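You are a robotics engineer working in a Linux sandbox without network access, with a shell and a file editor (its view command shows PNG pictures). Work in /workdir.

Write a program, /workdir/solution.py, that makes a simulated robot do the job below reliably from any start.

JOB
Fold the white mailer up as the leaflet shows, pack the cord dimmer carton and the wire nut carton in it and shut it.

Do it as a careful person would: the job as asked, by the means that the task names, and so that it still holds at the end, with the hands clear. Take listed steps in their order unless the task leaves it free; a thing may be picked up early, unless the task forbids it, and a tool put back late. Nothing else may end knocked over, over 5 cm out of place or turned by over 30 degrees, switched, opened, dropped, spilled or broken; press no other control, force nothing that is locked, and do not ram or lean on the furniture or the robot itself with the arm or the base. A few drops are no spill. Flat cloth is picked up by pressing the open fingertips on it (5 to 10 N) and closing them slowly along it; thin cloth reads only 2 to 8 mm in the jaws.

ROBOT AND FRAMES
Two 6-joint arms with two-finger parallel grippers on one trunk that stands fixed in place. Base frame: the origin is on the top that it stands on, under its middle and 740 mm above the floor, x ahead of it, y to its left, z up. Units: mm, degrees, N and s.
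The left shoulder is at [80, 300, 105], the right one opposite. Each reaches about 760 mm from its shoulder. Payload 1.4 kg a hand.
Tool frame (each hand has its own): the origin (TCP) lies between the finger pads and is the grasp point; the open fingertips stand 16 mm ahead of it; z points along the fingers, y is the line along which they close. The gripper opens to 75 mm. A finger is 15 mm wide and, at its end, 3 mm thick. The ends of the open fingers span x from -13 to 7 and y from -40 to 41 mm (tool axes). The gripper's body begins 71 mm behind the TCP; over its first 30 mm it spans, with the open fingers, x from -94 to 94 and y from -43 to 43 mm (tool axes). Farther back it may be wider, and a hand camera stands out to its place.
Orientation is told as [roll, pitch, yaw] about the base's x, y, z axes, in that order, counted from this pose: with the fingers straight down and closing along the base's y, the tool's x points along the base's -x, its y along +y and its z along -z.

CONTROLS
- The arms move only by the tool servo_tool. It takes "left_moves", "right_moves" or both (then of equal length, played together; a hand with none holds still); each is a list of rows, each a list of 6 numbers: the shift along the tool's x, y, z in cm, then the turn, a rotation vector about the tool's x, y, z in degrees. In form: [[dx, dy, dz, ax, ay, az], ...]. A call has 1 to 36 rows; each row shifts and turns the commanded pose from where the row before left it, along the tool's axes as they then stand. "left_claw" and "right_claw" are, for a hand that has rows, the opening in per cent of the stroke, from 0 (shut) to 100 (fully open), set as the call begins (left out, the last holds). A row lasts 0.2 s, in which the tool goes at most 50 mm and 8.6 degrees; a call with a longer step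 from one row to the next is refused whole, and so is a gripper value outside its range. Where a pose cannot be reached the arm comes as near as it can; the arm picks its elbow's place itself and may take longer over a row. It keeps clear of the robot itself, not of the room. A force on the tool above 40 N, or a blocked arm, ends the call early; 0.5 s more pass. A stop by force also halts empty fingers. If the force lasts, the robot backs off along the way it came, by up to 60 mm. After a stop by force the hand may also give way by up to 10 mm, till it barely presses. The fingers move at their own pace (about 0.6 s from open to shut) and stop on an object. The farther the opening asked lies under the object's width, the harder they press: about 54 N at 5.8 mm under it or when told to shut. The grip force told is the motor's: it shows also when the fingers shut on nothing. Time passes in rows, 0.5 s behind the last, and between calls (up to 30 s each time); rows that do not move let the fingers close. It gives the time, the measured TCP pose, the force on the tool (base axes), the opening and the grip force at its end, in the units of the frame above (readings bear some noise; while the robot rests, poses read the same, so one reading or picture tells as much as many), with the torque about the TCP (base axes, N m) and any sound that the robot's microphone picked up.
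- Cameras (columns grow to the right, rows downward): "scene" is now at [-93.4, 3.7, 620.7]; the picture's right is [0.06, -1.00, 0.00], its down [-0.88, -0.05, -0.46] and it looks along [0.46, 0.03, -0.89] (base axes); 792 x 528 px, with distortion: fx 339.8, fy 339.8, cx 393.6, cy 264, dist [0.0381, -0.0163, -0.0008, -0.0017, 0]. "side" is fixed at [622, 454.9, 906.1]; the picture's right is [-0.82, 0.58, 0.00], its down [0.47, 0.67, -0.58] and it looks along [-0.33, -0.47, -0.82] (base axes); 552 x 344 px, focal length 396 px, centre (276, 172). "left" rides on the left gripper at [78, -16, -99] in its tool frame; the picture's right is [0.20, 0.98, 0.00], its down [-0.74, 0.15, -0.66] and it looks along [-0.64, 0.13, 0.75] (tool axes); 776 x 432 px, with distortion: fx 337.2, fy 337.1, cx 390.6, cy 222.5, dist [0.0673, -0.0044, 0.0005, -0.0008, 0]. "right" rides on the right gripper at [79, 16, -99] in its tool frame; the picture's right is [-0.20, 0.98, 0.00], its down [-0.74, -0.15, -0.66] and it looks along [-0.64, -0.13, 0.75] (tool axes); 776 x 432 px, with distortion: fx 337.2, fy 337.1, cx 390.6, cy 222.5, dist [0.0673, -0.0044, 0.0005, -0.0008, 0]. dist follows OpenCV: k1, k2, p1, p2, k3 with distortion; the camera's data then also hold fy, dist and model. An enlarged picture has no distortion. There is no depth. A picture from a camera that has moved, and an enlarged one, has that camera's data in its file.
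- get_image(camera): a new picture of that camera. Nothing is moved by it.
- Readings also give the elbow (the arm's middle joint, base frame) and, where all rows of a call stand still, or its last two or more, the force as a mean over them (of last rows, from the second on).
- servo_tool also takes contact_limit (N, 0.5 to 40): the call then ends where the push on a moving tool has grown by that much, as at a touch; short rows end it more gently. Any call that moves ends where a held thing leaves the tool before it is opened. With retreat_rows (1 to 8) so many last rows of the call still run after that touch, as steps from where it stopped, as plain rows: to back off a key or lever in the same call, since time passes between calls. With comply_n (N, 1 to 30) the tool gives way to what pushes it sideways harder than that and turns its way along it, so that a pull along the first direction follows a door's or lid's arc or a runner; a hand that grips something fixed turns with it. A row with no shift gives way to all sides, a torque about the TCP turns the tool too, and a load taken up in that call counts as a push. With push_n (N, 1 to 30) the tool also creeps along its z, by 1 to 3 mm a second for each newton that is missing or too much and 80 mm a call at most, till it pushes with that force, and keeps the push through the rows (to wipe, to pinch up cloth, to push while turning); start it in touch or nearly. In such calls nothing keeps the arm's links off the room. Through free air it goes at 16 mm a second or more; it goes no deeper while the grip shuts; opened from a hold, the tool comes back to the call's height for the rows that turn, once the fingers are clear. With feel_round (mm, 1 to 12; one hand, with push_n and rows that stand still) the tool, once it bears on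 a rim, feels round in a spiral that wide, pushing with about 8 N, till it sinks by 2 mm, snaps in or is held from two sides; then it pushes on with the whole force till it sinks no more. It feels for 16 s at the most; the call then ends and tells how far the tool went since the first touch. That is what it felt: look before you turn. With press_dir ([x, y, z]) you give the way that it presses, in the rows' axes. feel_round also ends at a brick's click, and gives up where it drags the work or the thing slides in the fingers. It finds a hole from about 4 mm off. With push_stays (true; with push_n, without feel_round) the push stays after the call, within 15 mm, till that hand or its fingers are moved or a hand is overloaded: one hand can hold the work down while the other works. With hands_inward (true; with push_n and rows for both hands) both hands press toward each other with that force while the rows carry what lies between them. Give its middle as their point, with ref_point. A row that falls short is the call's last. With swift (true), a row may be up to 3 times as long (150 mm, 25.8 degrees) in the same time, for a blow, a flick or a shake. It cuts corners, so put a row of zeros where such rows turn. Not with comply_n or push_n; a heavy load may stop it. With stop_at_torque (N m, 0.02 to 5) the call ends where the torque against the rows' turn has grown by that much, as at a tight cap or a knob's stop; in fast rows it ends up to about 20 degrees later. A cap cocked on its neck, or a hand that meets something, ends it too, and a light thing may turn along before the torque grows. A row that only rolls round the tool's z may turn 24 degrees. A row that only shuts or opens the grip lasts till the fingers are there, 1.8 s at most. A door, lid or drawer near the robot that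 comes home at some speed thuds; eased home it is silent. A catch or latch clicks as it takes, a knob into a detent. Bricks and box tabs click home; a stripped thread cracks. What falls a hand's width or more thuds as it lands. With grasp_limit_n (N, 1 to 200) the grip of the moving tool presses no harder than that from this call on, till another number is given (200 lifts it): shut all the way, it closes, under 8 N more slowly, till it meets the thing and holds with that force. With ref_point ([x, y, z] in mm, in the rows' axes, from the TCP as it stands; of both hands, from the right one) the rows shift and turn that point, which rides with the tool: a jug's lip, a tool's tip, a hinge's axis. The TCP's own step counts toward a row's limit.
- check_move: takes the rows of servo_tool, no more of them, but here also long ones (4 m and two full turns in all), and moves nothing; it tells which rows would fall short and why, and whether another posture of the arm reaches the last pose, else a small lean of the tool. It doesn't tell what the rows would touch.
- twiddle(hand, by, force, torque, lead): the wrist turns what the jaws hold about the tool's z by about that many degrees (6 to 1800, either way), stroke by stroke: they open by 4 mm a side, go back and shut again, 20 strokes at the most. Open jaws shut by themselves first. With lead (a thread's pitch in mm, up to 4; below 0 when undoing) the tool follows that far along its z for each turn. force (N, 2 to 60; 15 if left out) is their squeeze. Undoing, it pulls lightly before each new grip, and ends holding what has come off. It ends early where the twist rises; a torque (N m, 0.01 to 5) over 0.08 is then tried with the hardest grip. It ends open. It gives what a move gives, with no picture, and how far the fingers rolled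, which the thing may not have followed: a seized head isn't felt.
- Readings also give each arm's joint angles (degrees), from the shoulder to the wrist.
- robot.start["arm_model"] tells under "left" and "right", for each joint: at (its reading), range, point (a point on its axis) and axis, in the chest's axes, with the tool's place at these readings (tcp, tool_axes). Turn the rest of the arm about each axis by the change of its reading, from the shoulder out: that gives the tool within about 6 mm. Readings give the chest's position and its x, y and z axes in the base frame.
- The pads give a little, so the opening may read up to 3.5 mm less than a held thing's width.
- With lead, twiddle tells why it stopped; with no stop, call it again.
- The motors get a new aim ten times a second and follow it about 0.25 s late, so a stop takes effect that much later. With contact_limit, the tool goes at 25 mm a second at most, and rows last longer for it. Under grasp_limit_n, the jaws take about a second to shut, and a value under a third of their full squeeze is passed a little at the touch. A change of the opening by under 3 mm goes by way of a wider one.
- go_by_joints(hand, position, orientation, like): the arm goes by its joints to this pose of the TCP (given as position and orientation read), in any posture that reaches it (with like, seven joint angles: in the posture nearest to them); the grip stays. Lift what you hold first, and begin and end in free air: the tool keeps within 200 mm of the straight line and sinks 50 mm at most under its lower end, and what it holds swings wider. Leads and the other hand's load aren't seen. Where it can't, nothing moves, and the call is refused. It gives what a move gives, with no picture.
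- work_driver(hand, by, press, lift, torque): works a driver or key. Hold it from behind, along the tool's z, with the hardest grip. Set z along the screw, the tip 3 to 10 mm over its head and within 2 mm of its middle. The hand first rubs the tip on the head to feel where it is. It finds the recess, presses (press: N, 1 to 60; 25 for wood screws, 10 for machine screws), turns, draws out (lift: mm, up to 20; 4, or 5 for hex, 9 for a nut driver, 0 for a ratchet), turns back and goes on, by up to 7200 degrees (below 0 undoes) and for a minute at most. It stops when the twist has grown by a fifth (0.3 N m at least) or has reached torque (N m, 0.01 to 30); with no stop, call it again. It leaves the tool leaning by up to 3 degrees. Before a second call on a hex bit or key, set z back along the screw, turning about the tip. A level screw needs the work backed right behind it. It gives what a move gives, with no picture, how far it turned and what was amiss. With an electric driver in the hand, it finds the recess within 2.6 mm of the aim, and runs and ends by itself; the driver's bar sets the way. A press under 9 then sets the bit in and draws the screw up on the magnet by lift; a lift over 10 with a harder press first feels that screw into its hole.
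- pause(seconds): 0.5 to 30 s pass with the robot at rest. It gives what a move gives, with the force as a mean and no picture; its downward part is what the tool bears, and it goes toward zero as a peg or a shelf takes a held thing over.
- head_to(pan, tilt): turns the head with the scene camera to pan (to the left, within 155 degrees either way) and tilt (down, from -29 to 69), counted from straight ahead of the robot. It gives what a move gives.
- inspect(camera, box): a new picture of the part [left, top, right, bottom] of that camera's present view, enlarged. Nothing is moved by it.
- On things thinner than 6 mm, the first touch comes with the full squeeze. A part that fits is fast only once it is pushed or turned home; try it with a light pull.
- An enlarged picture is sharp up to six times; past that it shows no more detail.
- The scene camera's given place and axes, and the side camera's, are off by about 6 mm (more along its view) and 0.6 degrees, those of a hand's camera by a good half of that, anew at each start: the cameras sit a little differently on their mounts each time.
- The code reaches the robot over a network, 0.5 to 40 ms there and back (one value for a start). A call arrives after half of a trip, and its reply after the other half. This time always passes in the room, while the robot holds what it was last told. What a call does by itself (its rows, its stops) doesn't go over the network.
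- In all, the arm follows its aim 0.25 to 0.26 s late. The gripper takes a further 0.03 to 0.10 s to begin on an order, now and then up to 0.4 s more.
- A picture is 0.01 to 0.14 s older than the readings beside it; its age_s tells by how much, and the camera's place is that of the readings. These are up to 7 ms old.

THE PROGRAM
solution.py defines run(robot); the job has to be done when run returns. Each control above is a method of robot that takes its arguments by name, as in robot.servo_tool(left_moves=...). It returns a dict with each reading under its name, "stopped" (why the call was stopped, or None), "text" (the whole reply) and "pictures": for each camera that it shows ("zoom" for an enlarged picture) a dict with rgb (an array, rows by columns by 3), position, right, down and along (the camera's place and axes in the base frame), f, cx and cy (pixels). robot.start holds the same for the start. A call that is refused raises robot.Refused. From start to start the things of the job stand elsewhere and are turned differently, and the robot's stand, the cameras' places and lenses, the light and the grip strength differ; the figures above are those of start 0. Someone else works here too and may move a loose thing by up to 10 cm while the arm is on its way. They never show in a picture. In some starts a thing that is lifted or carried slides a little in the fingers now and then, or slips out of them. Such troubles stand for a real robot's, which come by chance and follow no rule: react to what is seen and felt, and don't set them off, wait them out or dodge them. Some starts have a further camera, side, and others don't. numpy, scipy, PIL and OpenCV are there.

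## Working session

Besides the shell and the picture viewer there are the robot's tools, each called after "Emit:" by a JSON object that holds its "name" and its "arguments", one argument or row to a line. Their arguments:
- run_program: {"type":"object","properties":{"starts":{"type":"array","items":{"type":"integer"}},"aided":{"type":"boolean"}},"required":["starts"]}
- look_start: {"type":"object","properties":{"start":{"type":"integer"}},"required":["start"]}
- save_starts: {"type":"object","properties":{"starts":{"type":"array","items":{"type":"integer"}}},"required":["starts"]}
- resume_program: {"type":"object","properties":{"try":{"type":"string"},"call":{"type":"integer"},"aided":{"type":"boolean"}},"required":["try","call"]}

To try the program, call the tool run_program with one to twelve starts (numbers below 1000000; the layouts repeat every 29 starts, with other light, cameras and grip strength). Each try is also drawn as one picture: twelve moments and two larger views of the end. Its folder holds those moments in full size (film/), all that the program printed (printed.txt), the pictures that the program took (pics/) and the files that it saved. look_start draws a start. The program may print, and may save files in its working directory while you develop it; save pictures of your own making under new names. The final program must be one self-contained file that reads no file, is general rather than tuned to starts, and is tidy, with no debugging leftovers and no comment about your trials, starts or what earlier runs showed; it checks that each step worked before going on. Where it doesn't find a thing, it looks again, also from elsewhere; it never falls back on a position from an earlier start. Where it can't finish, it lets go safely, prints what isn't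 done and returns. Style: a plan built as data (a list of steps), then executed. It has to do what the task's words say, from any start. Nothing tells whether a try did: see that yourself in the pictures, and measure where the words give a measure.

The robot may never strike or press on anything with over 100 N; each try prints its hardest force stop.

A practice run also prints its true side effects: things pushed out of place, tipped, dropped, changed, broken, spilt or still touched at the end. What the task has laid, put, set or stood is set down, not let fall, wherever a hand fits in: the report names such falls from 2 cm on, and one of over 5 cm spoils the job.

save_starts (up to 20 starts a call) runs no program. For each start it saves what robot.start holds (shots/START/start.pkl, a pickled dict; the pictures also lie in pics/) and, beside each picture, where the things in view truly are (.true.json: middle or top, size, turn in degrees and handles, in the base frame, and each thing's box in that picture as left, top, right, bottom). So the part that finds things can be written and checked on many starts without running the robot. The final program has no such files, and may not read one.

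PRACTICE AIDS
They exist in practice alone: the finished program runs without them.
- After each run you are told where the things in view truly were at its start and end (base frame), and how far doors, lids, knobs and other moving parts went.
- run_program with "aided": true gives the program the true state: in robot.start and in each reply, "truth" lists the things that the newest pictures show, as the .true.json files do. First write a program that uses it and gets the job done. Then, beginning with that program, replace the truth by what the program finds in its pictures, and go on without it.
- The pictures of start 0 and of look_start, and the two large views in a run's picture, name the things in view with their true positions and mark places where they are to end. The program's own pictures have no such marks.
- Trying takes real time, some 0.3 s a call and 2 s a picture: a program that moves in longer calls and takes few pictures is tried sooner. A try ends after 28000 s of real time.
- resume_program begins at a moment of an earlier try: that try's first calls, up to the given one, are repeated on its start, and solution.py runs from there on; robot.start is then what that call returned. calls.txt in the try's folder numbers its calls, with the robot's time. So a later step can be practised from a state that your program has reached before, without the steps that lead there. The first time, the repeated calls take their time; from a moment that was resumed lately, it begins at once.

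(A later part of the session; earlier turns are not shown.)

```bash
cd /workdir; cat src/g_ready.py; cat src/f_job.py
```

```text
# ---------------------------------------------------------------- getting ready

WORK = flat(280, 0, 30)


def find_blank(job):
    for pan, tilt in ((0, 62), (35, 55), (-35, 55)):
        job.reply = job.robot.head_to(pan=pan, tilt=tilt)
        view = job.view()
        score, job.box = search(view, view.card(), card_faces({}), flat(250, 50, 0), range(0, 360, 6), 380, 6)
        if score > 0.4:
            break
    else:
        raise Trouble('the flat mailer is not seen')
    if gap(job.box, WORK)[0] > 340 or gap(job.box, WORK)[1] > 100:
        raise Stuck('the mailer does not lie where both hands can work on it')
    if pan:
        job.reply = job.robot.head_to(pan=0, tilt=62)
    for hand in SIDE:
        job.anchor(hand)
    job.park(45)
    job.view()


def calibrate(job, count):
    """Takes pictures of the blank until `count` from each hand agree, and fits the robot's errors to them."""
    calibration = job.calibration
    job.park(45)
    calibration.blanks.append([*job.box[:2, 3], yaw_of(job.box)])
    if not calibration.add(job.close_view()):
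        raise Trouble('the blank is not well seen')
    agree = calibration.solve()
    for hand in SIDE:
        kept, blank = len(calibration.sightings), flat(*calibration.blanks[-1])
        for T in viewpoints(job.arm[hand], blank, count + 2 - agree[hand], len(calibration.blanks)):
            job.travel({hand: T})
            calibration.add(job.view(hand))
        job.park(45)
        job.box = blank
        job.look()
        if np.greater(gap(job.box, blank), (4, 1.2)).any():
            del calibration.sightings[kept:]
            raise Trouble('the mailer was moved')
        agree = calibration.solve()
    job.wide.pose = calibration.camera(*job.wide.sight)
    if min(agree[hand] for hand in SIDE) < 0.6 * count or not agree['scene']:
        raise Trouble('too few pictures agree')


def survey(job):
    """Maps the table top and chooses a place for the box where all of its floor is borne."""
    for swung in (45, 0):
        job.park(swung)
        job.map_table(job.view())
    column, row = map_cells((0, 0))
    job.table_edge = MAP_STEP * (job.table_top()[row, column:].sum() - 0.5)
    job.home = flat(min(job.table_edge - 58, 285), 0, 180)
    if job.home[0, 3] < 235:
        raise Trouble('the table is too narrow')


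def least_under(distances, name, places):
    """For each place of a carton, the least of the map's distances under it."""
    length, width, _ = CARTONS[name].size
    outline = block(np.linspace(-length, length, 5) / 2, np.linspace(-width, width, 3) / 2, [0])
    cells = np.clip(map_cells([apply(place, outline) for place in places]), 0, len(distances) - 1)
    return distances[cells[..., 1], cells[..., 0]].min(1)


def bare_room(job, name, place):
    """For each cell of the table's map, how far it is from the table's edge and from things other than this carton."""
    bare = cv2.medianBlur((job.bare | ~job.seen).astype('u1'), 5)
    cv2.circle(bare, map_cells(place[:3, 3]).tolist(), int(CARTONS[name].size[0] / 2 + 25) // MAP_STEP, 1, -1)
    for arm in job.arm.values():
        cv2.rectangle(bare, *map_cells([arm.foot - PLATE, arm.foot + PLATE]).tolist(), 0, -1)
    return cv2.distanceTransform(bare & job.table_top(), cv2.DIST_L2, 5) * MAP_STEP


def carton_grips(shift=0, skew=0, lean=0):
    """The two poses, against a carton, of a hand that holds it across its width."""
    return [flat(shift, 0, skew) @ tool((0, 0, 5), s * X, (lean, 0)) for s in (1, -1)]


def grip_room(arm, T):
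    """The room that the hand has at this grip, above it and on its way to the box."""
    room = min(arm.room(T), arm.room(raised(T, 55)))
    way = arm.along(raised(T, 25), sided(arm.hand, tool((290, 260, 30), Y))) if room > 0 else []
    return min([room] + [8 + arm.room(P) for P in way])


def choose_grip(job, hand, name, place):
    """The plainest grip that the arm can get to, if any, and whether it is straight: not askew, leaning or off the middle."""
    ways = itertools.product(np.linspace(-0.3, 0.3, 5) * CARTONS[name].size[0], (0, -30, 30), (0, -12, 12, -22, 22))
    for way in sorted(ways, key=lambda way: np.abs(way).sum()):
        for grip in sorted(carton_grips(*way), key=lambda grip: -grip_room(job.arm[hand], place @ grip)):
            T, above = place @ grip, raised(place @ grip, 55)
            if job.arm[hand].room(T) > -15 and job.can_follow(hand, job.route(hand, above) + line(above, raised(T, -2), 12)):
                return grip, np.allclose(way, 0)
    return None, False


def draw_out(job, hand, name, place):
    """Draws a carton that lies too near the robot for any grip into the open, under a fingertip. Gives its new place."""
    arm, (length, width, height) = job.arm[hand], CARTONS[name].size
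    shifts = [mm * toward(azimuth) for mm in (60, 100) for azimuth in range(0, 360, 20)]
    goals = [pose(shift) @ place for shift in shifts]
    merits = [min(margin, 12) * 4 + min(25, max(grip_room(arm, goal @ grip) for grip in carton_grips()))
              for goal, margin in zip(goals, least_under(bare_room(job, name, place), name, goals))]
    points = apply(place, block((15 - length / 2, length / 2 - 15), (15 - width / 2, width / 2 - 15), [height]))
    for k in np.argsort(merits)[::-1][:4]:
        ahead = yaw_of(np.c_[shifts[k]])
        touches = [poking(point, Z, leaning(ahead, tilt, spin))
                   for point in points for tilt in (20, 35) for spin in range(0, 360, 30)]
        for T in sorted(touches, key=arm.room, reverse=True)[:10]:
            path = line(T, pose(shifts[k]) @ T, 15)
            if job.can_follow(hand, job.route(hand, raised(T, 40)) + [raised(P, -4) for P in [T] + path]):
                job.reach({hand: raised(T, 40)})
                job.go(hand, raised(T, 8), T, mm=16)
                job.go(hand, *[arm.loaded(P, -10 * Z + unit(shifts[k]) * 3 * (P is not T)) for P in [T] + path])
                job.go(hand, path[-1], raised(path[-1], 40))
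                return goals[k]
    raise Trouble('the arm cannot get at the %s' % name)


def take(job, name, place):
    """Grips a carton, after a look from close by. Gives the hand, its grip and whether that is straight."""
    hand = 'left' if place[1, 3] > 0 else 'right'
    for _ in range(5):
        job.grip(hand, 75)
        grip, straight = choose_grip(job, hand, name, place)
        if grip is None:
            job.grip(hand, 0)
            place = draw_out(job, hand, name, place)
            continue
        job.reach({hand: raised(place @ grip, 55)})
        seen = job.spot(job.view(hand), name, place, 130)
        if seen is None:
            raise Trouble('the %s is gone' % name)
        seen = min(seen, seen @ HALF_TURN, key=lambda T: gap(place, T)[1])
        there, place = np.less(gap(place, seen), (20, 15)).all(), seen
        if there and job.can_follow(hand, [raised(place @ grip, z) for z in (35, 25, 12, 0)]):
            job.go(hand, raised(place @ grip, 35), raised(place @ grip, 22), mm=20)
            job.go(hand, place @ grip, strict=True, contact_limit=22)
            job.grip(hand, 0, 22)
            if -5 < job.width(hand) - CARTONS[name].size[1] < (5 if straight else 22):
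                return hand, grip, straight
            break
    raise Trouble('the %s is not in the fingers' % name)


def carrying_way(job, hand, goals, height):
    """A way at this height to the first of the goals that the arm can get to, or None."""
    arm, lifted = job.arm[hand], raised(job.goal(hand), height)
    ways = ([lifted] + arm.along(lifted, raised(T, height), bulge) for T in goals if arm.room(T) > 5 for bulge in (0, 50, 100))
    return next((way for way in ways if min(map(arm.room, way)) > -15
                 and job.can_follow(hand, way + [raised(way[-1], -height)])), None)


def set_down(job, name, hand, grip, spots):
    """Carries the held carton to the first of the spots that the arm can get to, and lets go of it there."""
    way = carrying_way(job, hand, (spot @ K @ grip for spot in spots for K in (np.eye(4), HALF_TURN)), 16)
    if way is None:
        raise Trouble('there is no free place for the %s' % name)
    goal = raised(way[-1], -16)
    job.play({hand: way + line(way[-1], raised(goal, -1), 8)}, strict=True)
    job.grip(hand, 75)
    job.go(hand, raised(goal, 55))
    job.cartons[name] = level(goal @ inv(grip))


def needed_room(job):
    """For each cell of the table's map, how far it is from where the blank or a hand will pass."""
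    free = np.ones(job.seen.shape, 'u1')
    for K in [job.box] + line(job.box, WORK, 15, 4):
        for points, _ in card_faces({}):
            cv2.fillConvexPoly(free, map_cells(apply(K, points)), 0)
    for x in (job.home[0, 3], 310):
        cv2.circle(free, map_cells((x, 0)).tolist(), 230 // MAP_STEP, 0, -1)
    cv2.fillConvexPoly(free, cv2.convexHull(map_cells(apply(job.home, block((-45, 30), (-275, 275), [0])))), 0)
    return cv2.distanceTransform(free, cv2.DIST_L2, 5) * MAP_STEP


def free_places(job, arm, name, place):
    """Places for a carton that are out of the way and from which it can be taken again, the best first."""
    spots = np.array([flat(x, y * SIDE[arm.hand], yaw)
                      for x, y, yaw in itertools.product(range(-30, 330, 10), range(120, 560, 10), range(0, 180, 15))])
    margins = least_under(np.minimum(bare_room(job, name, place), needed_room(job)), name, spots)
    merits = np.minimum(margins, 30) - np.linalg.norm(spots[:, :3, 3] - place[:3, 3], axis=1) / 40
    return (spots[k] for k in np.argsort(-merits)
            if margins[k] > 6 and any(grip_room(arm, spots[k] @ grip) > 12 for grip in carton_grips()))


def clear_away(job, name):
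    """Moves a carton aside if it lies in the way of the folding."""
    place = job.find_carton(name)
    if least_under(needed_room(job), name, [place]) > 12:
        job.cartons[name] = place
        return
    spots = free_places(job, job.arm['left' if place[1, 3] > 0 else 'right'], name, place)
    hand, grip, _ = take(job, name, place)
    set_down(job, name, hand, grip, itertools.islice(spots, 150))


def press_points(job, path):
    """For both hands, a pose on the blank that has room all along its path."""
    stages, options = path[::max(1, len(path) // 3)] + path[-1:], {}
    for hand, arm in job.arm.items():
        options[hand] = []
        for point, spin in itertools.product(((0, 118), (0, 180), (82, 108), (85, 55), (-85, 108), (-85, 55), (-170, 55)),
                                             range(0, 360, 30)):
            T = sided(hand, tool((*point, 3), toward(spin)))
            room = min(arm.room(P) for P in [K @ T for K in stages] + [raised(K @ T, 50) for K in (path[0], path[-1])])
            if room > 0 and (path[-1] @ T)[0, 3] < min(job.table_edge - 15, 345):
                options[hand].append((min(room, 25) - abs(spin - 180) / 40 - abs(point[0]) / 40, T))
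    pairs = [(a + b, {'left': A, 'right': B}) for (a, A), (b, B) in itertools.product(*options.values())
             if cdist(apply(A, HAND), apply(B, HAND)).min() > 100 and gap(A, B)[0] > 200]
    if not pairs:
        raise Trouble('the hands cannot both reach the blank')
    return max(pairs, key=lambda pair: pair[0])[1]


def draw_blank(job):
    """Draws the blank under both hands' fingertips to where it is folded."""
    for _ in range(3):
        job.look()
        if np.less(gap(job.box, WORK), (14, 5)).all():
            return
        path = [job.box] + line(job.box, WORK, 12, 3)
        holds = press_points(job, path)
        job.reach({h: raised(job.box @ T, 50) for h, T in holds.items()}, {h: 30 for h in SIDE})
        job.confirm()
        job.go_both({h: raised(job.box @ T, 8) for h, T in holds.items()})
        job.go_both({h: raised(job.box @ T, -3.5) for h, T in holds.items()}, mm=6)
        sink = {h: np.clip(3.5 + (16 - job.reply[h + '_ft_force'][2]) / 4, 1.5, 6) for h in SIDE}
        job.steer({h: [raised(K @ T, -sink[h]) for K in path] for h, T in holds.items()}, (1, 1, 0))
        job.go_both({h: raised(WORK @ T, -sink[h]) for h, T in holds.items()})
        job.go_both({h: raised(WORK @ T, 50) for h, T in holds.items()})
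        job.box = WORK
        job.park(45)
    raise Trouble('the blank does not follow the fingers')


# ---------------------------------------------------------------- the robot at its work

Carton = namedtuple('Carton', 'colour size level')
CARTONS = {'cord dimmer carton': Carton('blue', (110, 50, 18), 3), 'wire nut carton': Carton('red', (75, 48, 18), 21)}
HALF_TURN = flat(0, 0, 180)
MAP_CENTRE, MAP_SPAN, MAP_STEP = np.array([150, 0, 0]), 750, 5


def map_cells(points):
    """The columns and rows of these points in the map of the table."""
    return np.round((np.asarray(points)[..., :2] - MAP_CENTRE[:2] + MAP_SPAN) / MAP_STEP).astype('i4')


class Job(Rig):
    """The robot, with what it knows of the mailer, the cartons and the free table top."""

    def __init__(self, robot):
        super().__init__(robot)
        self.calibration = Calibration(self.arm)
        self.box, self.angles = flat(250, 50, 0), Counter()
        self.seen, self.bare = np.zeros((2,) + (2 * MAP_SPAN // MAP_STEP + 1,) * 2, bool)
        self.wide, self.cartons = None, {}
        self.table_edge, self.home = None, None

    def on(self, hand, T):
        """A pose for the left hand at the turned box, or its mirror image for the right one, in the base frame."""
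        return self.box @ HALF_TURN @ sided(hand, T)

    def route(self, hand, T):
        """A way through free air, where need be by way of a parking pose."""
        arm = self.arm[hand]
        routes = [[self.goal(hand)] + [parked(hand, swung) for swung in by] + [T] for by in ((), (0,), (45,))]
        routes = [sum(map(arm.between, stops, stops[1:]), stops[:1]) for stops in routes]
        return max(routes, key=lambda route: min(arm.clearance(route), 0))[1:]

    def reach(self, targets, widths=None, **options):
        self.play({hand: self.route(hand, T) for hand, T in targets.items()}, widths, **options)
        for hand in targets:
            if np.greater(gap(read_pose(self.reply, hand), self.aim[hand]), (4, 1.2)).any():
                self.anchor(hand)

    def park(self, swung=0):
        targets = {h: parked(h, swung) for h in SIDE if gap(self.goal(h), parked(h, swung))[0] > 15}
        try:
            self.reach(targets)
        except Trouble:
            for hand, T in targets.items():
                self.anchor(hand, T)

    def withdraw(self):
        """Lets go of whatever is held and takes the hands away from the work."""
        for hand in SIDE:
            T = self.now(hand)
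            if T[2, 3] < 140:
                with suppress(Trouble):
                    self.go(hand, T, width=max(self.width(hand) + 8, 26), grasp_limit_n=200)
                    ways = [backed(T, 70), raised(backed(T, 35), 40), raised(T, 60), backed(T, 35)]
                    self.go(hand, next((way for way in ways if self.can_follow(hand, line(T, way, 15))), T), mm=15)
        self.park()

    def view(self, camera='scene', points=None):
        """A new picture; one of the scene is enlarged on the points, if any are given."""
        if points is None:
            picture = self.robot.get_image(camera=camera)['pictures'][camera]
        else:
            uv, size = self.wide.project(points), np.array(self.wide.rgb.shape[1::-1])
            half = min((np.ptp(uv, axis=0) / size).max() + 0.05, 0.98) * size / 2
            middle = np.clip((uv.min(0) + uv.max(0)) / 2, half, size - half)
            box = np.r_[middle - half, middle + half].astype(int).tolist()
            picture = self.robot.inspect(camera=camera, box=box)['pictures']['zoom']
        view = View(picture, self.reply, camera)
        view.pose = self.calibration.camera(*view.sight)
        if camera == 'scene' and points is None:
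            self.wide = view
        return view

    def map_table(self, view):
        self.seen |= view.from_above(view.free, MAP_CENTRE, MAP_SPAN, MAP_STEP) > 0.5
        self.bare |= view.from_above(view.bare(), MAP_CENTRE, MAP_SPAN, MAP_STEP) > 0.5

    def table_top(self):
        """The cells of the map that lie within the table's outline."""
        bare = cv2.morphologyEx(self.bare.astype('u1'), cv2.MORPH_OPEN, np.ones((5, 5)))
        return cv2.fillConvexPoly(np.zeros_like(bare), cv2.convexHull(cv2.findNonZero(bare)), 1)

    def close_view(self):
        return self.view(points=np.vstack([apply(self.box, points) for points, _ in card_faces(self.angles)]))

    def measure(self, view, expected):
        """Fits the mailer's pose and creases to the picture; tells whether it is well seen."""
        def state(x):
            return view.pose, box @ flat(*x[:3]), Counter({**angles, **{c: angles[c] + d for c, d in zip(free, x[3:])}})

        angles, fits = Counter({**self.angles, **expected}), []
        box = shift_onto_edges(view, self.box, angles, 120, 6, range(-28, 29, 4), below=70, every=3)
        box = shift_onto_edges(view, box, angles, 8, 2, range(-3, 4), below=70)
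        for wall in ('back', 'front'):
            if angles[wall] and wall not in expected:
                angles[wall] = fold_onto_edges(view, box, angles, wall, angles[wall] - 10, angles[wall] + 10)
        change = {crease: angle - self.angles[crease] for crease, angle in expected.items()}
        for share in (1, 0.5, 0):
            fit = Counter({**angles, **{crease: self.angles[crease] + share * d for crease, d in change.items()}})
            for crease, d in change.items():
                span = 12 + abs(d) * min(share, 1 - share)
                fit[crease] = fold_onto_edges(view, box, fit, crease, fit[crease] - span, fit[crease] + span)
            fits.append(fit)
        angles = max(fits, key=lambda fit: edge_match(view, box, fit, 2)[0])
        free = [crease for crease in PANELS if crease in expected or angles[crease]]
        spread = [6 if crease in (*expected, 'front', 'back') else 0.6 for crease in free]
        x, _, on_edge = trace(view, state, [5, 5, 2] + spread, (3, 2.5, 2.5))
        seen = on_edge.sum() > 0.5 * len(on_edge) + 20
        self.box, self.angles = state(x)[1], state(x)[2] if seen else self.angles
        return seen

    def look(self, expected=()):
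        """Finds how the mailer lies and how far its creases are folded, given those that are expected to have changed."""
        expected, last = dict(expected), self.box
        for swung in (0, 0, 45, 45):
            before = self.box
            if self.measure(self.close_view(), expected) and gap(before, self.box)[0] < 30:
                return
            if gap(before, self.box)[0] < 30 or swung:
                self.park(45)
                self.box = shift_onto_edges(self.view(), last, {**self.angles, **expected}, 160, 8, range(0, 360, 6), every=4)
        self.box = last
        raise Trouble('the mailer is not seen')

    def confirm(self):
        """Makes sure, just before touching it, that the mailer still lies where it was seen."""
        view = self.close_view()
        found = shift_onto_edges(view, self.box, self.angles, 120, 6, range(-28, 29, 4), every=4)
        found = shift_onto_edges(view, found, self.angles, 8, 2, range(-3, 4))
        here, there = (edge_match(view, box, self.angles, 3)[0] for box in (self.box, found))
        if np.greater(gap(self.box, found), (6, 2.5)).any() and there > here + 25:
            raise Trouble('the mailer was moved')

    def spot(self, view, name, guess, radius):
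        """The pose of a carton near `guess`, if the picture shows it there."""
        colour, (length, width, height), _ = CARTONS[name]
        likeness, faces = view.tinted(colour), carton_faces(length, width, height)
        _, place = search(view, likeness, faces, guess, range(0, 360, 15), radius, 4, 12)
        fits = [search(view, likeness, faces, T, range(-12, 13, 2), 6, 1.5, 12)
                for T in (place, place @ flat(0, 0.2 * width, 180))]
        stripe = block(np.linspace(-0.4, 0.4, 9) * length, [-0.4 * width], [height])
        whiteness = [sample(view.rgb.min(2), view.project(apply(T, stripe))[None]).mean() for _, T in fits]
        return fits[np.argmax(whiteness)][1] if max(fits[0][0], fits[1][0]) > 0.1 else None

    def find_carton(self, name):
        """Where a carton was left; else looks for it from the head, with the arms here and there, then from the hands."""
        if name in self.cartons:
            return self.cartons.pop(name)
        for swung in (0, 45):
            self.park(swung)
            place = self.spot(self.view(), name, flat(*MAP_CENTRE[:2], 0), 720)
            if place is not None:
                return place
        for hand, swung in itertools.product(SIDE, (25, 50, 0, 75)):
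            T = sided(hand, turn((60, 300, 0), Z, swung) @ placed((280, 300, 150), leaning(180, 15, 240)))
            self.reach({hand: T}, {hand: 75})
            view = self.view(hand)
            self.map_table(view)
            place = self.spot(view, name, level(T), 300)
            if place is not None:
                return place
        raise Trouble('the %s is not seen' % name)
```

```bash
cd /workdir; cat src/d_see.py; cat dev/h.py; cat dev/sum.sh
```

```text
# ---------------------------------------------------------------- pictures

SLANTS = 12


class View:
    """A picture, its camera's pose, and which of its pixels are not covered by the robot."""

    def __init__(self, picture, reply, camera='scene'):
        self.lens, self.rgb = picture, picture['rgb'].astype('f4')
        axes = np.column_stack([picture['right'], picture['down'], picture['along']])
        self.pose = pose(picture['position'], Rotation.from_matrix(axes).as_matrix())
        self.sight = camera, self.pose, read_pose(reply, camera) if camera in SIDE else None
        self.free = np.ones(self.rgb.shape[:2], 'f4')
        cube = block(*[(-42, 42)] * 3)
        solids = [np.vstack([cube * [1, 1, .5] + 20 * Z, cube / 2 + np.multiply(MAST[1], .75)])]
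        for hand in SIDE:
            frames = links(hand, joints_for(hand, read_pose(reply, hand)))
            solids += [apply(frames[-1], part) for part in hand_parts(reply[hand + '_width'])]
            spine = [frames[0][:3, 3] * [1, 1, .3]] + [F[:3, 3] for F in frames[1:5]]
            solids += [np.vstack([a + cube, b + cube]) for a, b in zip(spine, spine[1:])]
        for solid in solids:
            if apply(inv(self.pose), solid)[:, 2].min() > 15:
                cv2.fillConvexPoly(self.free, cv2.convexHull(self.project(solid).astype('i4')), 0)
        self.free = cv2.erode(self.free, np.ones((7, 7)), borderValue=0)
        smooth = cv2.GaussianBlur(self.rgb, (0, 0), 0.8)
        (red, green, blue), self.tone = np.moveaxis(smooth, -1, 0), np.log(smooth + 50)
        self.blue, self.green, self.pale = blue / np.percentile(blue, 98), green, blue / (red + 12)
        self.rosy = red * (blue + 8) / (green + 8) ** 2

    def project(self, points, camera=None):
        d = apply(inv(self.pose if camera is None else camera), points)
        x, y = np.moveaxis(d[..., :2] / np.maximum(d[..., 2:], 5), -1, 0)
        k1, k2, p1, p2, k3 = self.lens.get('dist', np.zeros(5))
        r2 = np.minimum(x * x + y * y, 3.5)
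        gain = 1 + k1 * r2 + k2 * r2 ** 2 + k3 * r2 ** 3
        u = x * gain + 2 * p1 * x * y + p2 * (r2 + 2 * x * x)
        v = y * gain + p1 * (r2 + 2 * y * y) + 2 * p2 * x * y
        f = self.lens['f']
        return np.stack([f * u + self.lens['cx'], self.lens.get('fy', f) * v + self.lens['cy']], -1)

    @cached_property
    def edge_distances(self):
        """For each slant, how many pixels it is to the nearest edge of about that slant."""
        (du, dv), soft = ([cv2.Sobel(image, -1, *order, scale=125) for order in ((1, 0), (0, 1))]
                          for image in (self.tone, cv2.GaussianBlur(self.tone, (0, 0), 5)))
        sharp = np.maximum(np.hypot(du, dv) - np.hypot(*soft), 0)
        du, dv = (np.take_along_axis(d * sharp / (np.hypot(du, dv) + 1e-6), sharp.argmax(2)[..., None], 2)[..., 0]
                  for d in (du, dv))
        edges = (cv2.Canny(du.astype('i2'), dv.astype('i2'), 16, 30, L2gradient=True) > 0) & (self.free > 0)
        slant = np.arctan2(du, -dv)
        return np.array([cv2.distanceTransform(1 - (edges & (np.cos(2 * (slant - a)) > 0.8)).astype('u1'), cv2.DIST_L2, 5)
                         for a in np.arange(SLANTS) * np.pi / SLANTS])

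    def wood(self):
        """The paleness and the brightness of the table top."""
        wooden = (abs(self.pale - 0.56) < 0.17) & (self.green > 80) & (self.free > 0)
        return (np.median(self.pale[wooden]), np.median(self.green[wooden])) if wooden.any() else (0.6, 150)

    def card(self):
        """How much each pixel looks like white card, from 0 to 1."""
        pale, bright = self.wood()
        return np.clip((self.pale - pale - 0.05) / 0.1, 0, 1) * np.clip((self.green / bright - 0.55) / 0.2, 0, 1)

    def bare(self):
        """Which pixels show the bare table top."""
        pale, bright = self.wood()
        brown = self.green * (1 - self.pale) > 0.45 * bright * (1 - pale)
        return brown & (abs(self.pale - pale) < 0.16) & (abs(self.rosy - 0.92) < 0.16)

    def tinted(self, colour):
        """How much each pixel looks red or blue, from 0 to 1."""
        if colour == 'red':
            return np.clip((self.rosy - 1.1) / 0.2, 0, 1) * (self.pale < 0.85)
        return np.clip((self.pale / self.wood()[0] - 1.85) / 0.3, 0, 1)

    def from_above(self, image, centre, span, step):
        """The image laid on the level plane through `centre`, zero where the robot covers it. Rows run along y."""
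        offsets = np.arange(-(span // step), span // step + 1) * step
        grid = np.stack([*np.meshgrid(offsets, offsets), np.zeros((len(offsets),) * 2)], -1) + centre
        return sample(image * self.free, self.project(grid))


def sample(image, uv):
    return cv2.remap(image.astype('f4'), uv[..., 0].astype('f4'), uv[..., 1].astype('f4'), cv2.INTER_LINEAR)


def search(view, likeness, faces, guess, yaws, radius, step, height=0):
    """The level pose near `guess` at which these faces, each with its expected likeness, best match the picture."""
    eye, centre = view.pose[:3, 3], np.r_[guess[:2, 3], height]
    size = max(np.linalg.norm(points, axis=1).max() for points, _ in faces) * 1.5 + 8 * step
    half, reach = int(size // step), int(radius // step)
    alike, unlike = (view.from_above(image, centre, (half + reach) * step, step) for image in (likeness, 1 - likeness))
    best = (-np.inf, None)
    for yaw in yaws:
        stencil = np.zeros((2 * half + 1,) * 2, 'f4')
        for points, value in faces:
            P = apply(guess @ flat(0, 0, yaw), points)
            P = eye + (P - eye) * (eye[2] - height) / np.maximum(eye[2] - P[:, 2:], 20) - centre
            hull = cv2.convexHull(((P[:, :2] / step + half) * 16).astype('i4'))
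            cv2.fillConvexPoly(stencil, hull, value, shift=4)
        ring = cv2.dilate(abs(stencil), cv2.getStructuringElement(cv2.MORPH_ELLIPSE, (15, 15))) * (stencil == 0)
        match = cv2.matchTemplate(alike, stencil - ring, cv2.TM_CCORR) - cv2.matchTemplate(unlike, stencil, cv2.TM_CCORR)
        _, score, _, at = cv2.minMaxLoc(match / abs(stencil).sum())
        if score > best[0]:
            best = score, flat(*(np.subtract(at, reach) * step), 0) @ guess @ flat(0, 0, yaw)
    return best


def card_faces(angles):
    return [(apply(F, [(*p, 1.5) for p in PANELS[name][3]]), 1) for name, F in folded(angles).items()]


def carton_faces(length, width, height):
    """A carton is coloured all over, but for its lettering and a white stripe along its top."""
    ends = -length / 2, length / 2
    return [(block(ends, (-width / 2, width / 2), (0, height)), 1),
            (block(np.multiply(ends, 0.8), (-0.15 * width, 0.35 * width), [height]), 0.4),
            (block(ends, (-width / 2, -0.3 * width), [height]), 0)]


SLABS = [np.vstack([np.insert(ConvexHull(outline).equations, 2, 0, 1), (0, 0, 1, -3), (0, 0, -1, 0)])
         for *_, outline in PANELS.values()]


def panel_rims(spacing=4.5):
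    """Points along the cut edges and the crease of each panel, on both faces:
    the panel's number, the point, the outward direction there, and whether it is on the crease."""
    rims = []
    for k, (parent, hinge, axis, outline) in enumerate(PANELS.values()):
        corners = np.array([(x, y, 0) for x, y in outline])
        for a, b in zip(corners, np.roll(corners, -1, 0)):
            out, count = unit(np.cross(b - a, Z)), max(round(np.linalg.norm(b - a) / spacing), 1)
            out *= np.sign(out @ (a - corners.mean(0)))
            hinged = bool(parent) and abs(out @ axis) < 0.01 and abs(out @ (a - (*hinge, 0))) < 0.01
            for p in a + np.outer((np.arange(count) + 0.5) / count, b - a):
                joined = any((planes @ (*(p + out / 2 + Z), 1)).max() < 0 for planes in SLABS)
                notched = abs(p[:2]).min() < 12 and abs(p[:2]).max() > 110
                if hinged or not (joined or notched):
                    rims += [(k, p + z * Z, out, hinged) for z in (0, 3)]
    return [np.array(column) for column in zip(*rims)]


RIMS = panel_rims()


def each(frames, points):
    """Each point moved by its own frame."""
    return np.einsum('nij,nj->ni', frames[:, :3, :3], points) + frames[:, :3, 3]


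def open_rims(eye, angles, faces=(0, 3)):
    """The edges that the folded card shows to an eye given in its frame: panel numbers, points, outward directions."""
    panel, points, out, hinged = (column[np.isin(RIMS[1][:, 2], faces)] for column in RIMS)
    frames = np.array(list(folded(angles).values()))
    fold = np.radians([angles.get(name, 0) for name in PANELS])[panel]
    inner, half = points[:, 2:] > 0, fold[:, None] / 2
    ridge = out * np.sin(half) - Z * np.cos(half)
    on_crease = points * [1, 1, 0] + 1.5 * (Z + np.where(inner, -ridge / np.cos(half), ridge))
    points, hidden = np.where(hinged[:, None], on_crease, points), hinged & (fold < 0.95)
    places = each(frames[panel], points)
    for F, planes in zip(frames, SLABS):
        planes = planes @ inv(F) + (0, 0, 0, 0.5)
        near, far = planes[:, :3] @ places.T + planes[:, 3:], (planes[:, :3] @ eye + planes[:, 3])[:, None]
        t = near / (near - far + 1e-9)
        hidden |= np.where(far < near, t, 0).max(0) < np.where(far < near, 1, t).min(0)
    return panel[~hidden], points[~hidden], out[~hidden]


def edge_match(view, box, angles, blur, shifts=np.zeros((1, 3)), below=np.inf, every=1):
    """For each shift of the box, how well its edges (those below some height) lie on edges of the picture."""
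    panel, points, out = open_rims(apply(inv(box), view.pose[:3, 3]), angles)
    frames = placed_panels(box, angles)[panel]
    points, ahead = each(frames, points), each(frames, points + np.cross(out, Z))
    points, ahead = (P[points[:, 2] < below][::every] for P in (points, ahead))
    du, dv = (view.project(ahead) - view.project(points)).T
    slant = np.round(np.arctan2(dv, du) / np.pi * SLANTS).astype(int) % SLANTS
    u, v = np.moveaxis(np.clip(view.project(points + shifts[:, None]) + 0.5, 0, np.subtract(view.free.shape[::-1], 1)), -1, 0)
    u, v, scale = u.astype(int), v.astype(int), view.lens['f'] / gap(view.pose, box)[0]
    return ((np.exp(-(view.edge_distances[slant, v, u] / (blur * scale)) ** 2) - 0.4) * view.free[v, u]).sum(1)


def shift_onto_edges(view, box, angles, radius, step, yaws, **options):
    """The level pose near `box` at which the card's edges best match the picture's."""
    steps = np.arange(-(radius // step), radius // step + 1) * step
    shifts = block(steps, steps, [0])
    scores = np.array([edge_match(view, box @ flat(0, 0, yaw), angles, step, shifts, **options) for yaw in yaws])
    row, column = np.unravel_index(scores.argmax(), scores.shape)
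    return pose(shifts[column]) @ box @ flat(0, 0, yaws[row])


def fold_onto_edges(view, box, angles, crease, low, high):
    """The angle of this crease at which the card's edges best match the picture's."""
    lever = max(abs(np.cross(apply(F, [(*p, 0) for p in PANELS[name][3]]) - apply(hinge, (*PANELS[crease][1], 0)),
                             hinge[:3, :3] @ PANELS[crease][2])).max()
                for hinge in [folded(angles)[crease]] for name, F in folded(angles).items() if crease in lineage(name))
    for blur in (2.5, 1.2):
        step = np.degrees(blur / lever)
        options = np.arange(low, high + step / 2, step)
        best = options[np.argmax([edge_match(view, box, {**angles, crease: a}, blur)[0] for a in options])]
        low, high = best - 2 * step, best + 2 * step
    return best


def find_edges(view, uv, normals, reach, white):
    """Along each normal, where the picture changes most (if `white`, from card to darker or browner), and how sharply."""
    offsets = np.arange(-reach - 1.5, reach + 1.51, 0.5)
    places = uv[:, None] + normals[:, None] * offsets[:, None]
    blue, pale, tone, free = (sample(image, places) for image in (view.blue, view.pale, view.tone, view.free))
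    if white:
        change = np.maximum(blue[:, :-4] - blue[:, 4:], 1.2 * (pale[:, :-4] - pale[:, 4:]))
    else:
        change = abs(tone[:, :-4] - tone[:, 4:]).max(2)
    change *= (free[:, :-4] > 0.99) & (free[:, 4:] > 0.99)
    a, b, c, offsets = change[:, :-2], change[:, 1:-1], change[:, 2:], offsets[3:-3]
    merit = b * (b >= np.maximum(a, c))
    k = np.argmax((merit if white else merit ** 0.3) * np.exp(-0.5 * (offsets / (1.2 * reach)) ** 2), 1)
    a, b, c, merit = (values[np.arange(len(uv)), k] for values in (a, b, c, merit))
    found = offsets[k] + 0.5 * np.clip(0.5 * (a - c) / np.minimum(a - 2 * b + c, -1e-6), -1, 1)
    return uv + normals * found[:, None], merit


def trace(view, state, spread, reaches, white=False):
    """Fits the numbers x of state(x) = (camera, box, angles) to the card's edges in the picture.
    Gives them, their covariance, and for each edge point in view whether the picture has an edge there."""
    x, spread = np.zeros(len(spread)), np.asarray(spread, float)
    for reach in reaches:
        camera, box, angles = state(x)
        panel, points, out = open_rims(apply(inv(box), camera[:3, 3]), angles, (3,) if white else (0, 3))
        frames = placed_panels(box, angles)[panel]
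        uv, along, outward = (view.project(each(frames, points + d), camera) for d in (0, np.cross(out, Z), out))
        normals = (along - uv) @ [[0, -1], [1, 0]]
        normals *= np.sign((normals * (outward - uv)).sum(1))[:, None] / (np.hypot(*normals.T)[:, None] + 1e-9)
        shown = sample(view.free, uv[None])[0] > 0.99
        if shown.sum() < 20:
            return x, np.diag(spread ** 2), np.zeros(1, bool)
        panel, points, normals = panel[shown], points[shown], normals[shown]
        edges, sharpness = find_edges(view, uv[shown], normals, reach, white)

        def misfit(x):
            camera, box, angles = state(x)
            off = ((view.project(each(placed_panels(box, angles)[panel], points), camera) - edges) * normals).sum(1)
            return np.r_[off * (sharpness > 0.06), x / spread * reach / 4]

        fit = least_squares(misfit, x, loss='cauchy', f_scale=reach / 4, x_scale=spread, max_nfev=12)
        x = fit.x
    on_edge = (sharpness > 0.06) & (abs(fit.fun[:len(panel)]) < reach / 2)
    return x, np.linalg.inv(fit.jac.T @ fit.jac + np.diag(1 / spread ** 2)), on_edge


# ======== development harness ========
import pickle, glob, os, time, traceback
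np.set_printoptions(precision=1, suppress=True, linewidth=200)
USE_TRUTH = False
STOP_AFTER = FORCE = None
os.makedirs('views', exist_ok=True)
_f = open('log.txt', 'w', buffering=1); _S = dict(n=0, step='', truth={}, K=np.eye(4), job=None)
def log(*a): print(*a, file=_f)
def short(n): return ''.join(w[:2] for w in n.split())
def tname(n): return n[13:].replace(' wall top', ' top').replace('lid wing', 'wing').replace(' wall', '').replace('tuck ', '')
def tangles(): return {tname(n): t['now'] for n, t in _S['truth'].items() if 'now' in t and n.startswith('white mailer')}
def tbox():
    t = _S['truth'].get('white mailer'); return t and flat(t['centre'][0], t['centre'][1], t['yaw'] - 90)
def tstr():
    t = _S['truth'].get('white mailer')
    if not t: return ''
    return 'M(%d %d %d %d t%d) ' % (*t['centre'], t['yaw'] - 90, t['tilt']) + ' '.join('%s=%.0f' % (short(n), a) for n, a in tangles().items() if abs(a) > 2.5 and abs(a - _S.get('shown', {}).get(n, 0)) > 2)
class Spy:
    def __init__(s, robot): s.r, s.start, s.Refused = robot, robot.start, robot.Refused; s.note(robot.start)
    def note(s, r):
        for t in r.get('truth') or []:
            o = _S['truth'].get(t['name'])
            if o and 'size' in t and 'centre' in t and 'inside' not in t['name'] and np.linalg.norm(np.subtract(o['centre'], t['centre'])) > 12 and t['name'] != 'white mailer': log('   MOVED', t['name'], o['centre'], t['centre'], t.get('yaw'), t.get('tilt'))
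            _S['truth'][t['name']] = t
    def __getattr__(s, n):
        def f(**k):
            r = getattr(s.r, n)(**k); s.note(r); _S['last'] = r
            if n in ('servo_tool', 'go_by_joints', 'pause'):
                fr = [x for x in traceback.extract_stack()[:-1] if x.name not in ('go', 'travel', 'go_both', 'grip', 'play', 'reach', 'steer', 'wait', 'both', 'pinch', 'release', '__enter__', '__exit__', 'f', 'anchor', 'park')][-1]
                _S['pend'] = (fr.name, fr.line[:38], [h for h in SIDE if h + '_moves' in k or k.get('hand') == h], n)
                t = ' | '.join(l for l in r['text'].split('\n') if l and not l.startswith(('t:', 'left_', 'right_', 'chest', 'head', 'truth')) and 'joints allow' not in l and not l.startswith('stops so far'))[:300]
                if t: log('   TEXT', t)
            return r
        return f
def after(self):
    if 'pend' not in _S: return
    name, src, hands, n = _S.pop('pend'); o = '%6.1f %-38s' % (self.reply['t'], src if n != 'go_by_joints' else 'ANCHOR')
    for h in hands:
        B = inv(self.box); T, C = B @ self.now(h), B @ self.goal(h)
        o += ' %s %s lag%s F%.0f w%.1f' % (h[0], apply(T, TIP).round().astype(int), (apply(T, TIP) - apply(C, TIP)).round().astype(int), np.linalg.norm(self.reply[h + '_ft_force']), self.width(h))
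    log(o, tstr()); _S['shown'] = {**_S.get('shown', {}), **{n: a for n, a in tangles().items() if abs(a - _S.get('shown', {}).get(n, 0)) > 2}}
def wrap(cls, name):
    old = getattr(cls, name)
    def f(self, *a, **k):
        try: return old(self, *a, **k)
        finally: after(self)
    setattr(cls, name, f)
for _n in ('play', 'wait', 'anchor'): wrap(Rig, _n)
def keep(job, view, tag, **more):
    _S['n'] += 1
    pickle.dump(dict(picture=view.lens, reply={k: v for k, v in job.reply.items() if k not in ('pictures', 'truth')}, camera=view.sight[0], pose=view.pose, truth=dict(_S['truth']), K=_S['K'], box=job.box, angles=dict(job.angles), step=_S['step'], **more), open('views/%03d_%s.pkl' % (_S['n'], tag), 'wb'))
def verdict(job, tag):
    T = tbox(); o = '  %s box(%.1f %.1f %.1f)' % (tag, *job.box[:2, 3], yaw_of(job.box))
    if T is not None:
        d = untwist(inv(_S['K'] @ T) @ job.box); A = tangles()
        o += ' err(%.1f %.1f %.1f) ' % tuple(d[[0, 1, 5]]) + ' '.join('%s=%.0f/%.0f' % (short(n), job.angles[n], a) for n, a in A.items() if abs(job.angles[n] - a) > 2.5)
    else: o += ' '.join(' %s=%.0f' % (short(n), a) for n, a in job.angles.items() if abs(a) > 2)
    log(o)
_look, _cv, _confirm, _spot = Job.look, Job.close_view, Job.confirm, Job.spot
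def cv(self, *a, **k):
    v = _cv(self, *a, **k); keep(self, v, _S.get('why', 'x'), expected=_S.get('expected')); return v
def look(self, expected=(), *a, **k):
    _S['why'], _S['expected'] = 'look', dict(expected); c = time.process_time()
    if USE_TRUTH and (self.angles or expected):
        self.view(); old = self.box, Counter(self.angles); dict.update(self.angles, expected); self.close_view(); self.angles = Counter({n: a for n, a in tangles().items() if abs(a) > 1}); self.box = _S['K'] @ tbox(); r = None
    else:
        r = _look(self, expected, *a, **k)
    if not any(self.angles.values()) and tbox() is not None: _S['K'] = self.box @ inv(tbox())
    verdict(self, 'LOOK cpu%.1f' % (time.process_time() - c)); return r
def confirm(self, *a, **k):
    _S['why'], _S['expected'] = 'confirm', None
    if USE_TRUTH:
        self.close_view()
        if np.greater(gap(_S['K'] @ tbox(), self.box), (9, 4)).any(): raise Trouble('the mailer was moved')
    else: return _confirm(self, *a, **k)
def spot(self, view, name, guess, radius):
    P = _spot(self, view, name, guess, radius); t = _S['truth'].get(name); keep(self, view, 'spot', name=name, guess=guess)
    log('  SPOT', view.sight[0], name[:4], None if P is None else (P[:3, 3].round(), round(yaw_of(P))), t and ((_S['K'] @ pose(t['centre']))[:3, 3].round(), t['yaw'])); return P
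Job.look, Job.close_view, Job.confirm, Job.spot = look, cv, confirm, spot
_solve = Calibration.solve
def solve(self):
    r = _solve(self); log('  CAL', dict(r), 'of', dict(Counter(s[0][0] for s in self.sightings)), 'scene', self.scene, *[self.arms[h].errors[0] for h in SIDE]); return r
Calibration.solve = solve
_perform = perform
def perform(job, step, *a):
    k = PLAN.index(step); _S['step'] = step.what
    if k < _S.get('first', 0): return
    if STOP_AFTER is not None and k > STOP_AFTER: raise Stuck('dev stop')
    state = {n: v for n, v in job.__dict__.items() if n not in ('robot', 'reply', 'wide')}
    pickle.dump((k, job.reply['t'], job.reply['left_position'], job.reply['right_position']), open('views/key_%02d.pkl' % k, 'wb'))
    pickle.dump((_S['K'], {h: job.arm[h].errors for h in SIDE}, job.calibration.scene, job.calibration.sightings, job.calibration.blanks, {n: v for n, v in state.items() if n not in ('arm', 'calibration')}), open('views/state_%02d.pkl' % k, 'wb'))
    log('STEP %d %s t=%.1f' % (k, step.what, job.reply['t'])); _S['shown'] = {}
    try: return _perform(job, step, *a)
    except Exception as e: log('  EXC', repr(e), traceback.format_exc()[-700:] if not isinstance(e, (Stuck, Trouble)) else ''); raise
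_print = print
def print(*a, **k):
    if 'file' not in k: _print('  SAY', *a, file=_f)
    _print(*a, **k)
_init = Job.__init__
def init(self, robot):
    _init(self, Spy(robot)); r = robot.start
    if r['t'] > 0 and FORCE:
        _S['first'] = FORCE[1]
        _S['K'], E, self.calibration.scene, self.calibration.sightings, self.calibration.blanks, st = pickle.load(open('/workdir/runs/%s/views/state_%02d.pkl' % FORCE[:2], 'rb'))
        for h in SIDE: self.arm[h].errors = E[h]
        st.pop('aim'); self.__dict__.update(st); self.view()
        if FORCE[2] is not None: self.look(FORCE[2]); self.look(FORCE[2])
    elif r['t'] > 0:
        for f in sorted(glob.glob('/workdir/runs/*/views/key_*.pkl'), reverse=True):
            k, t, L, R = pickle.load(open(f, 'rb'))
            if -0.3 < r['t'] - t < 6 and np.allclose(L, r['left_position'], atol=.6) and np.allclose(R, r['right_position'], atol=.6) and k == _S.setdefault('first', k):
                _S['K'], E, self.calibration.scene, self.calibration.sightings, self.calibration.blanks, st = pickle.load(open(f.replace('key_', 'state_'), 'rb'))
                for h in SIDE: self.arm[h].errors = E[h]
                self.__dict__.update(st); self.view(); log('restored', f); break
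        else: raise SystemExit('no state')
Job.__init__ = init
#!/bin/bash
# dev/sum.sh RUN : short summary of each start
for d in /workdir/runs/$1_start*; do echo "== $(basename $d) $(grep -c STEP $d/log.txt) steps"; grep -E "SAY|EXC|MOVED|stopped in|out of reach|thud" $d/log.txt | cut -c1-170 | head -${2:-12}; done
```

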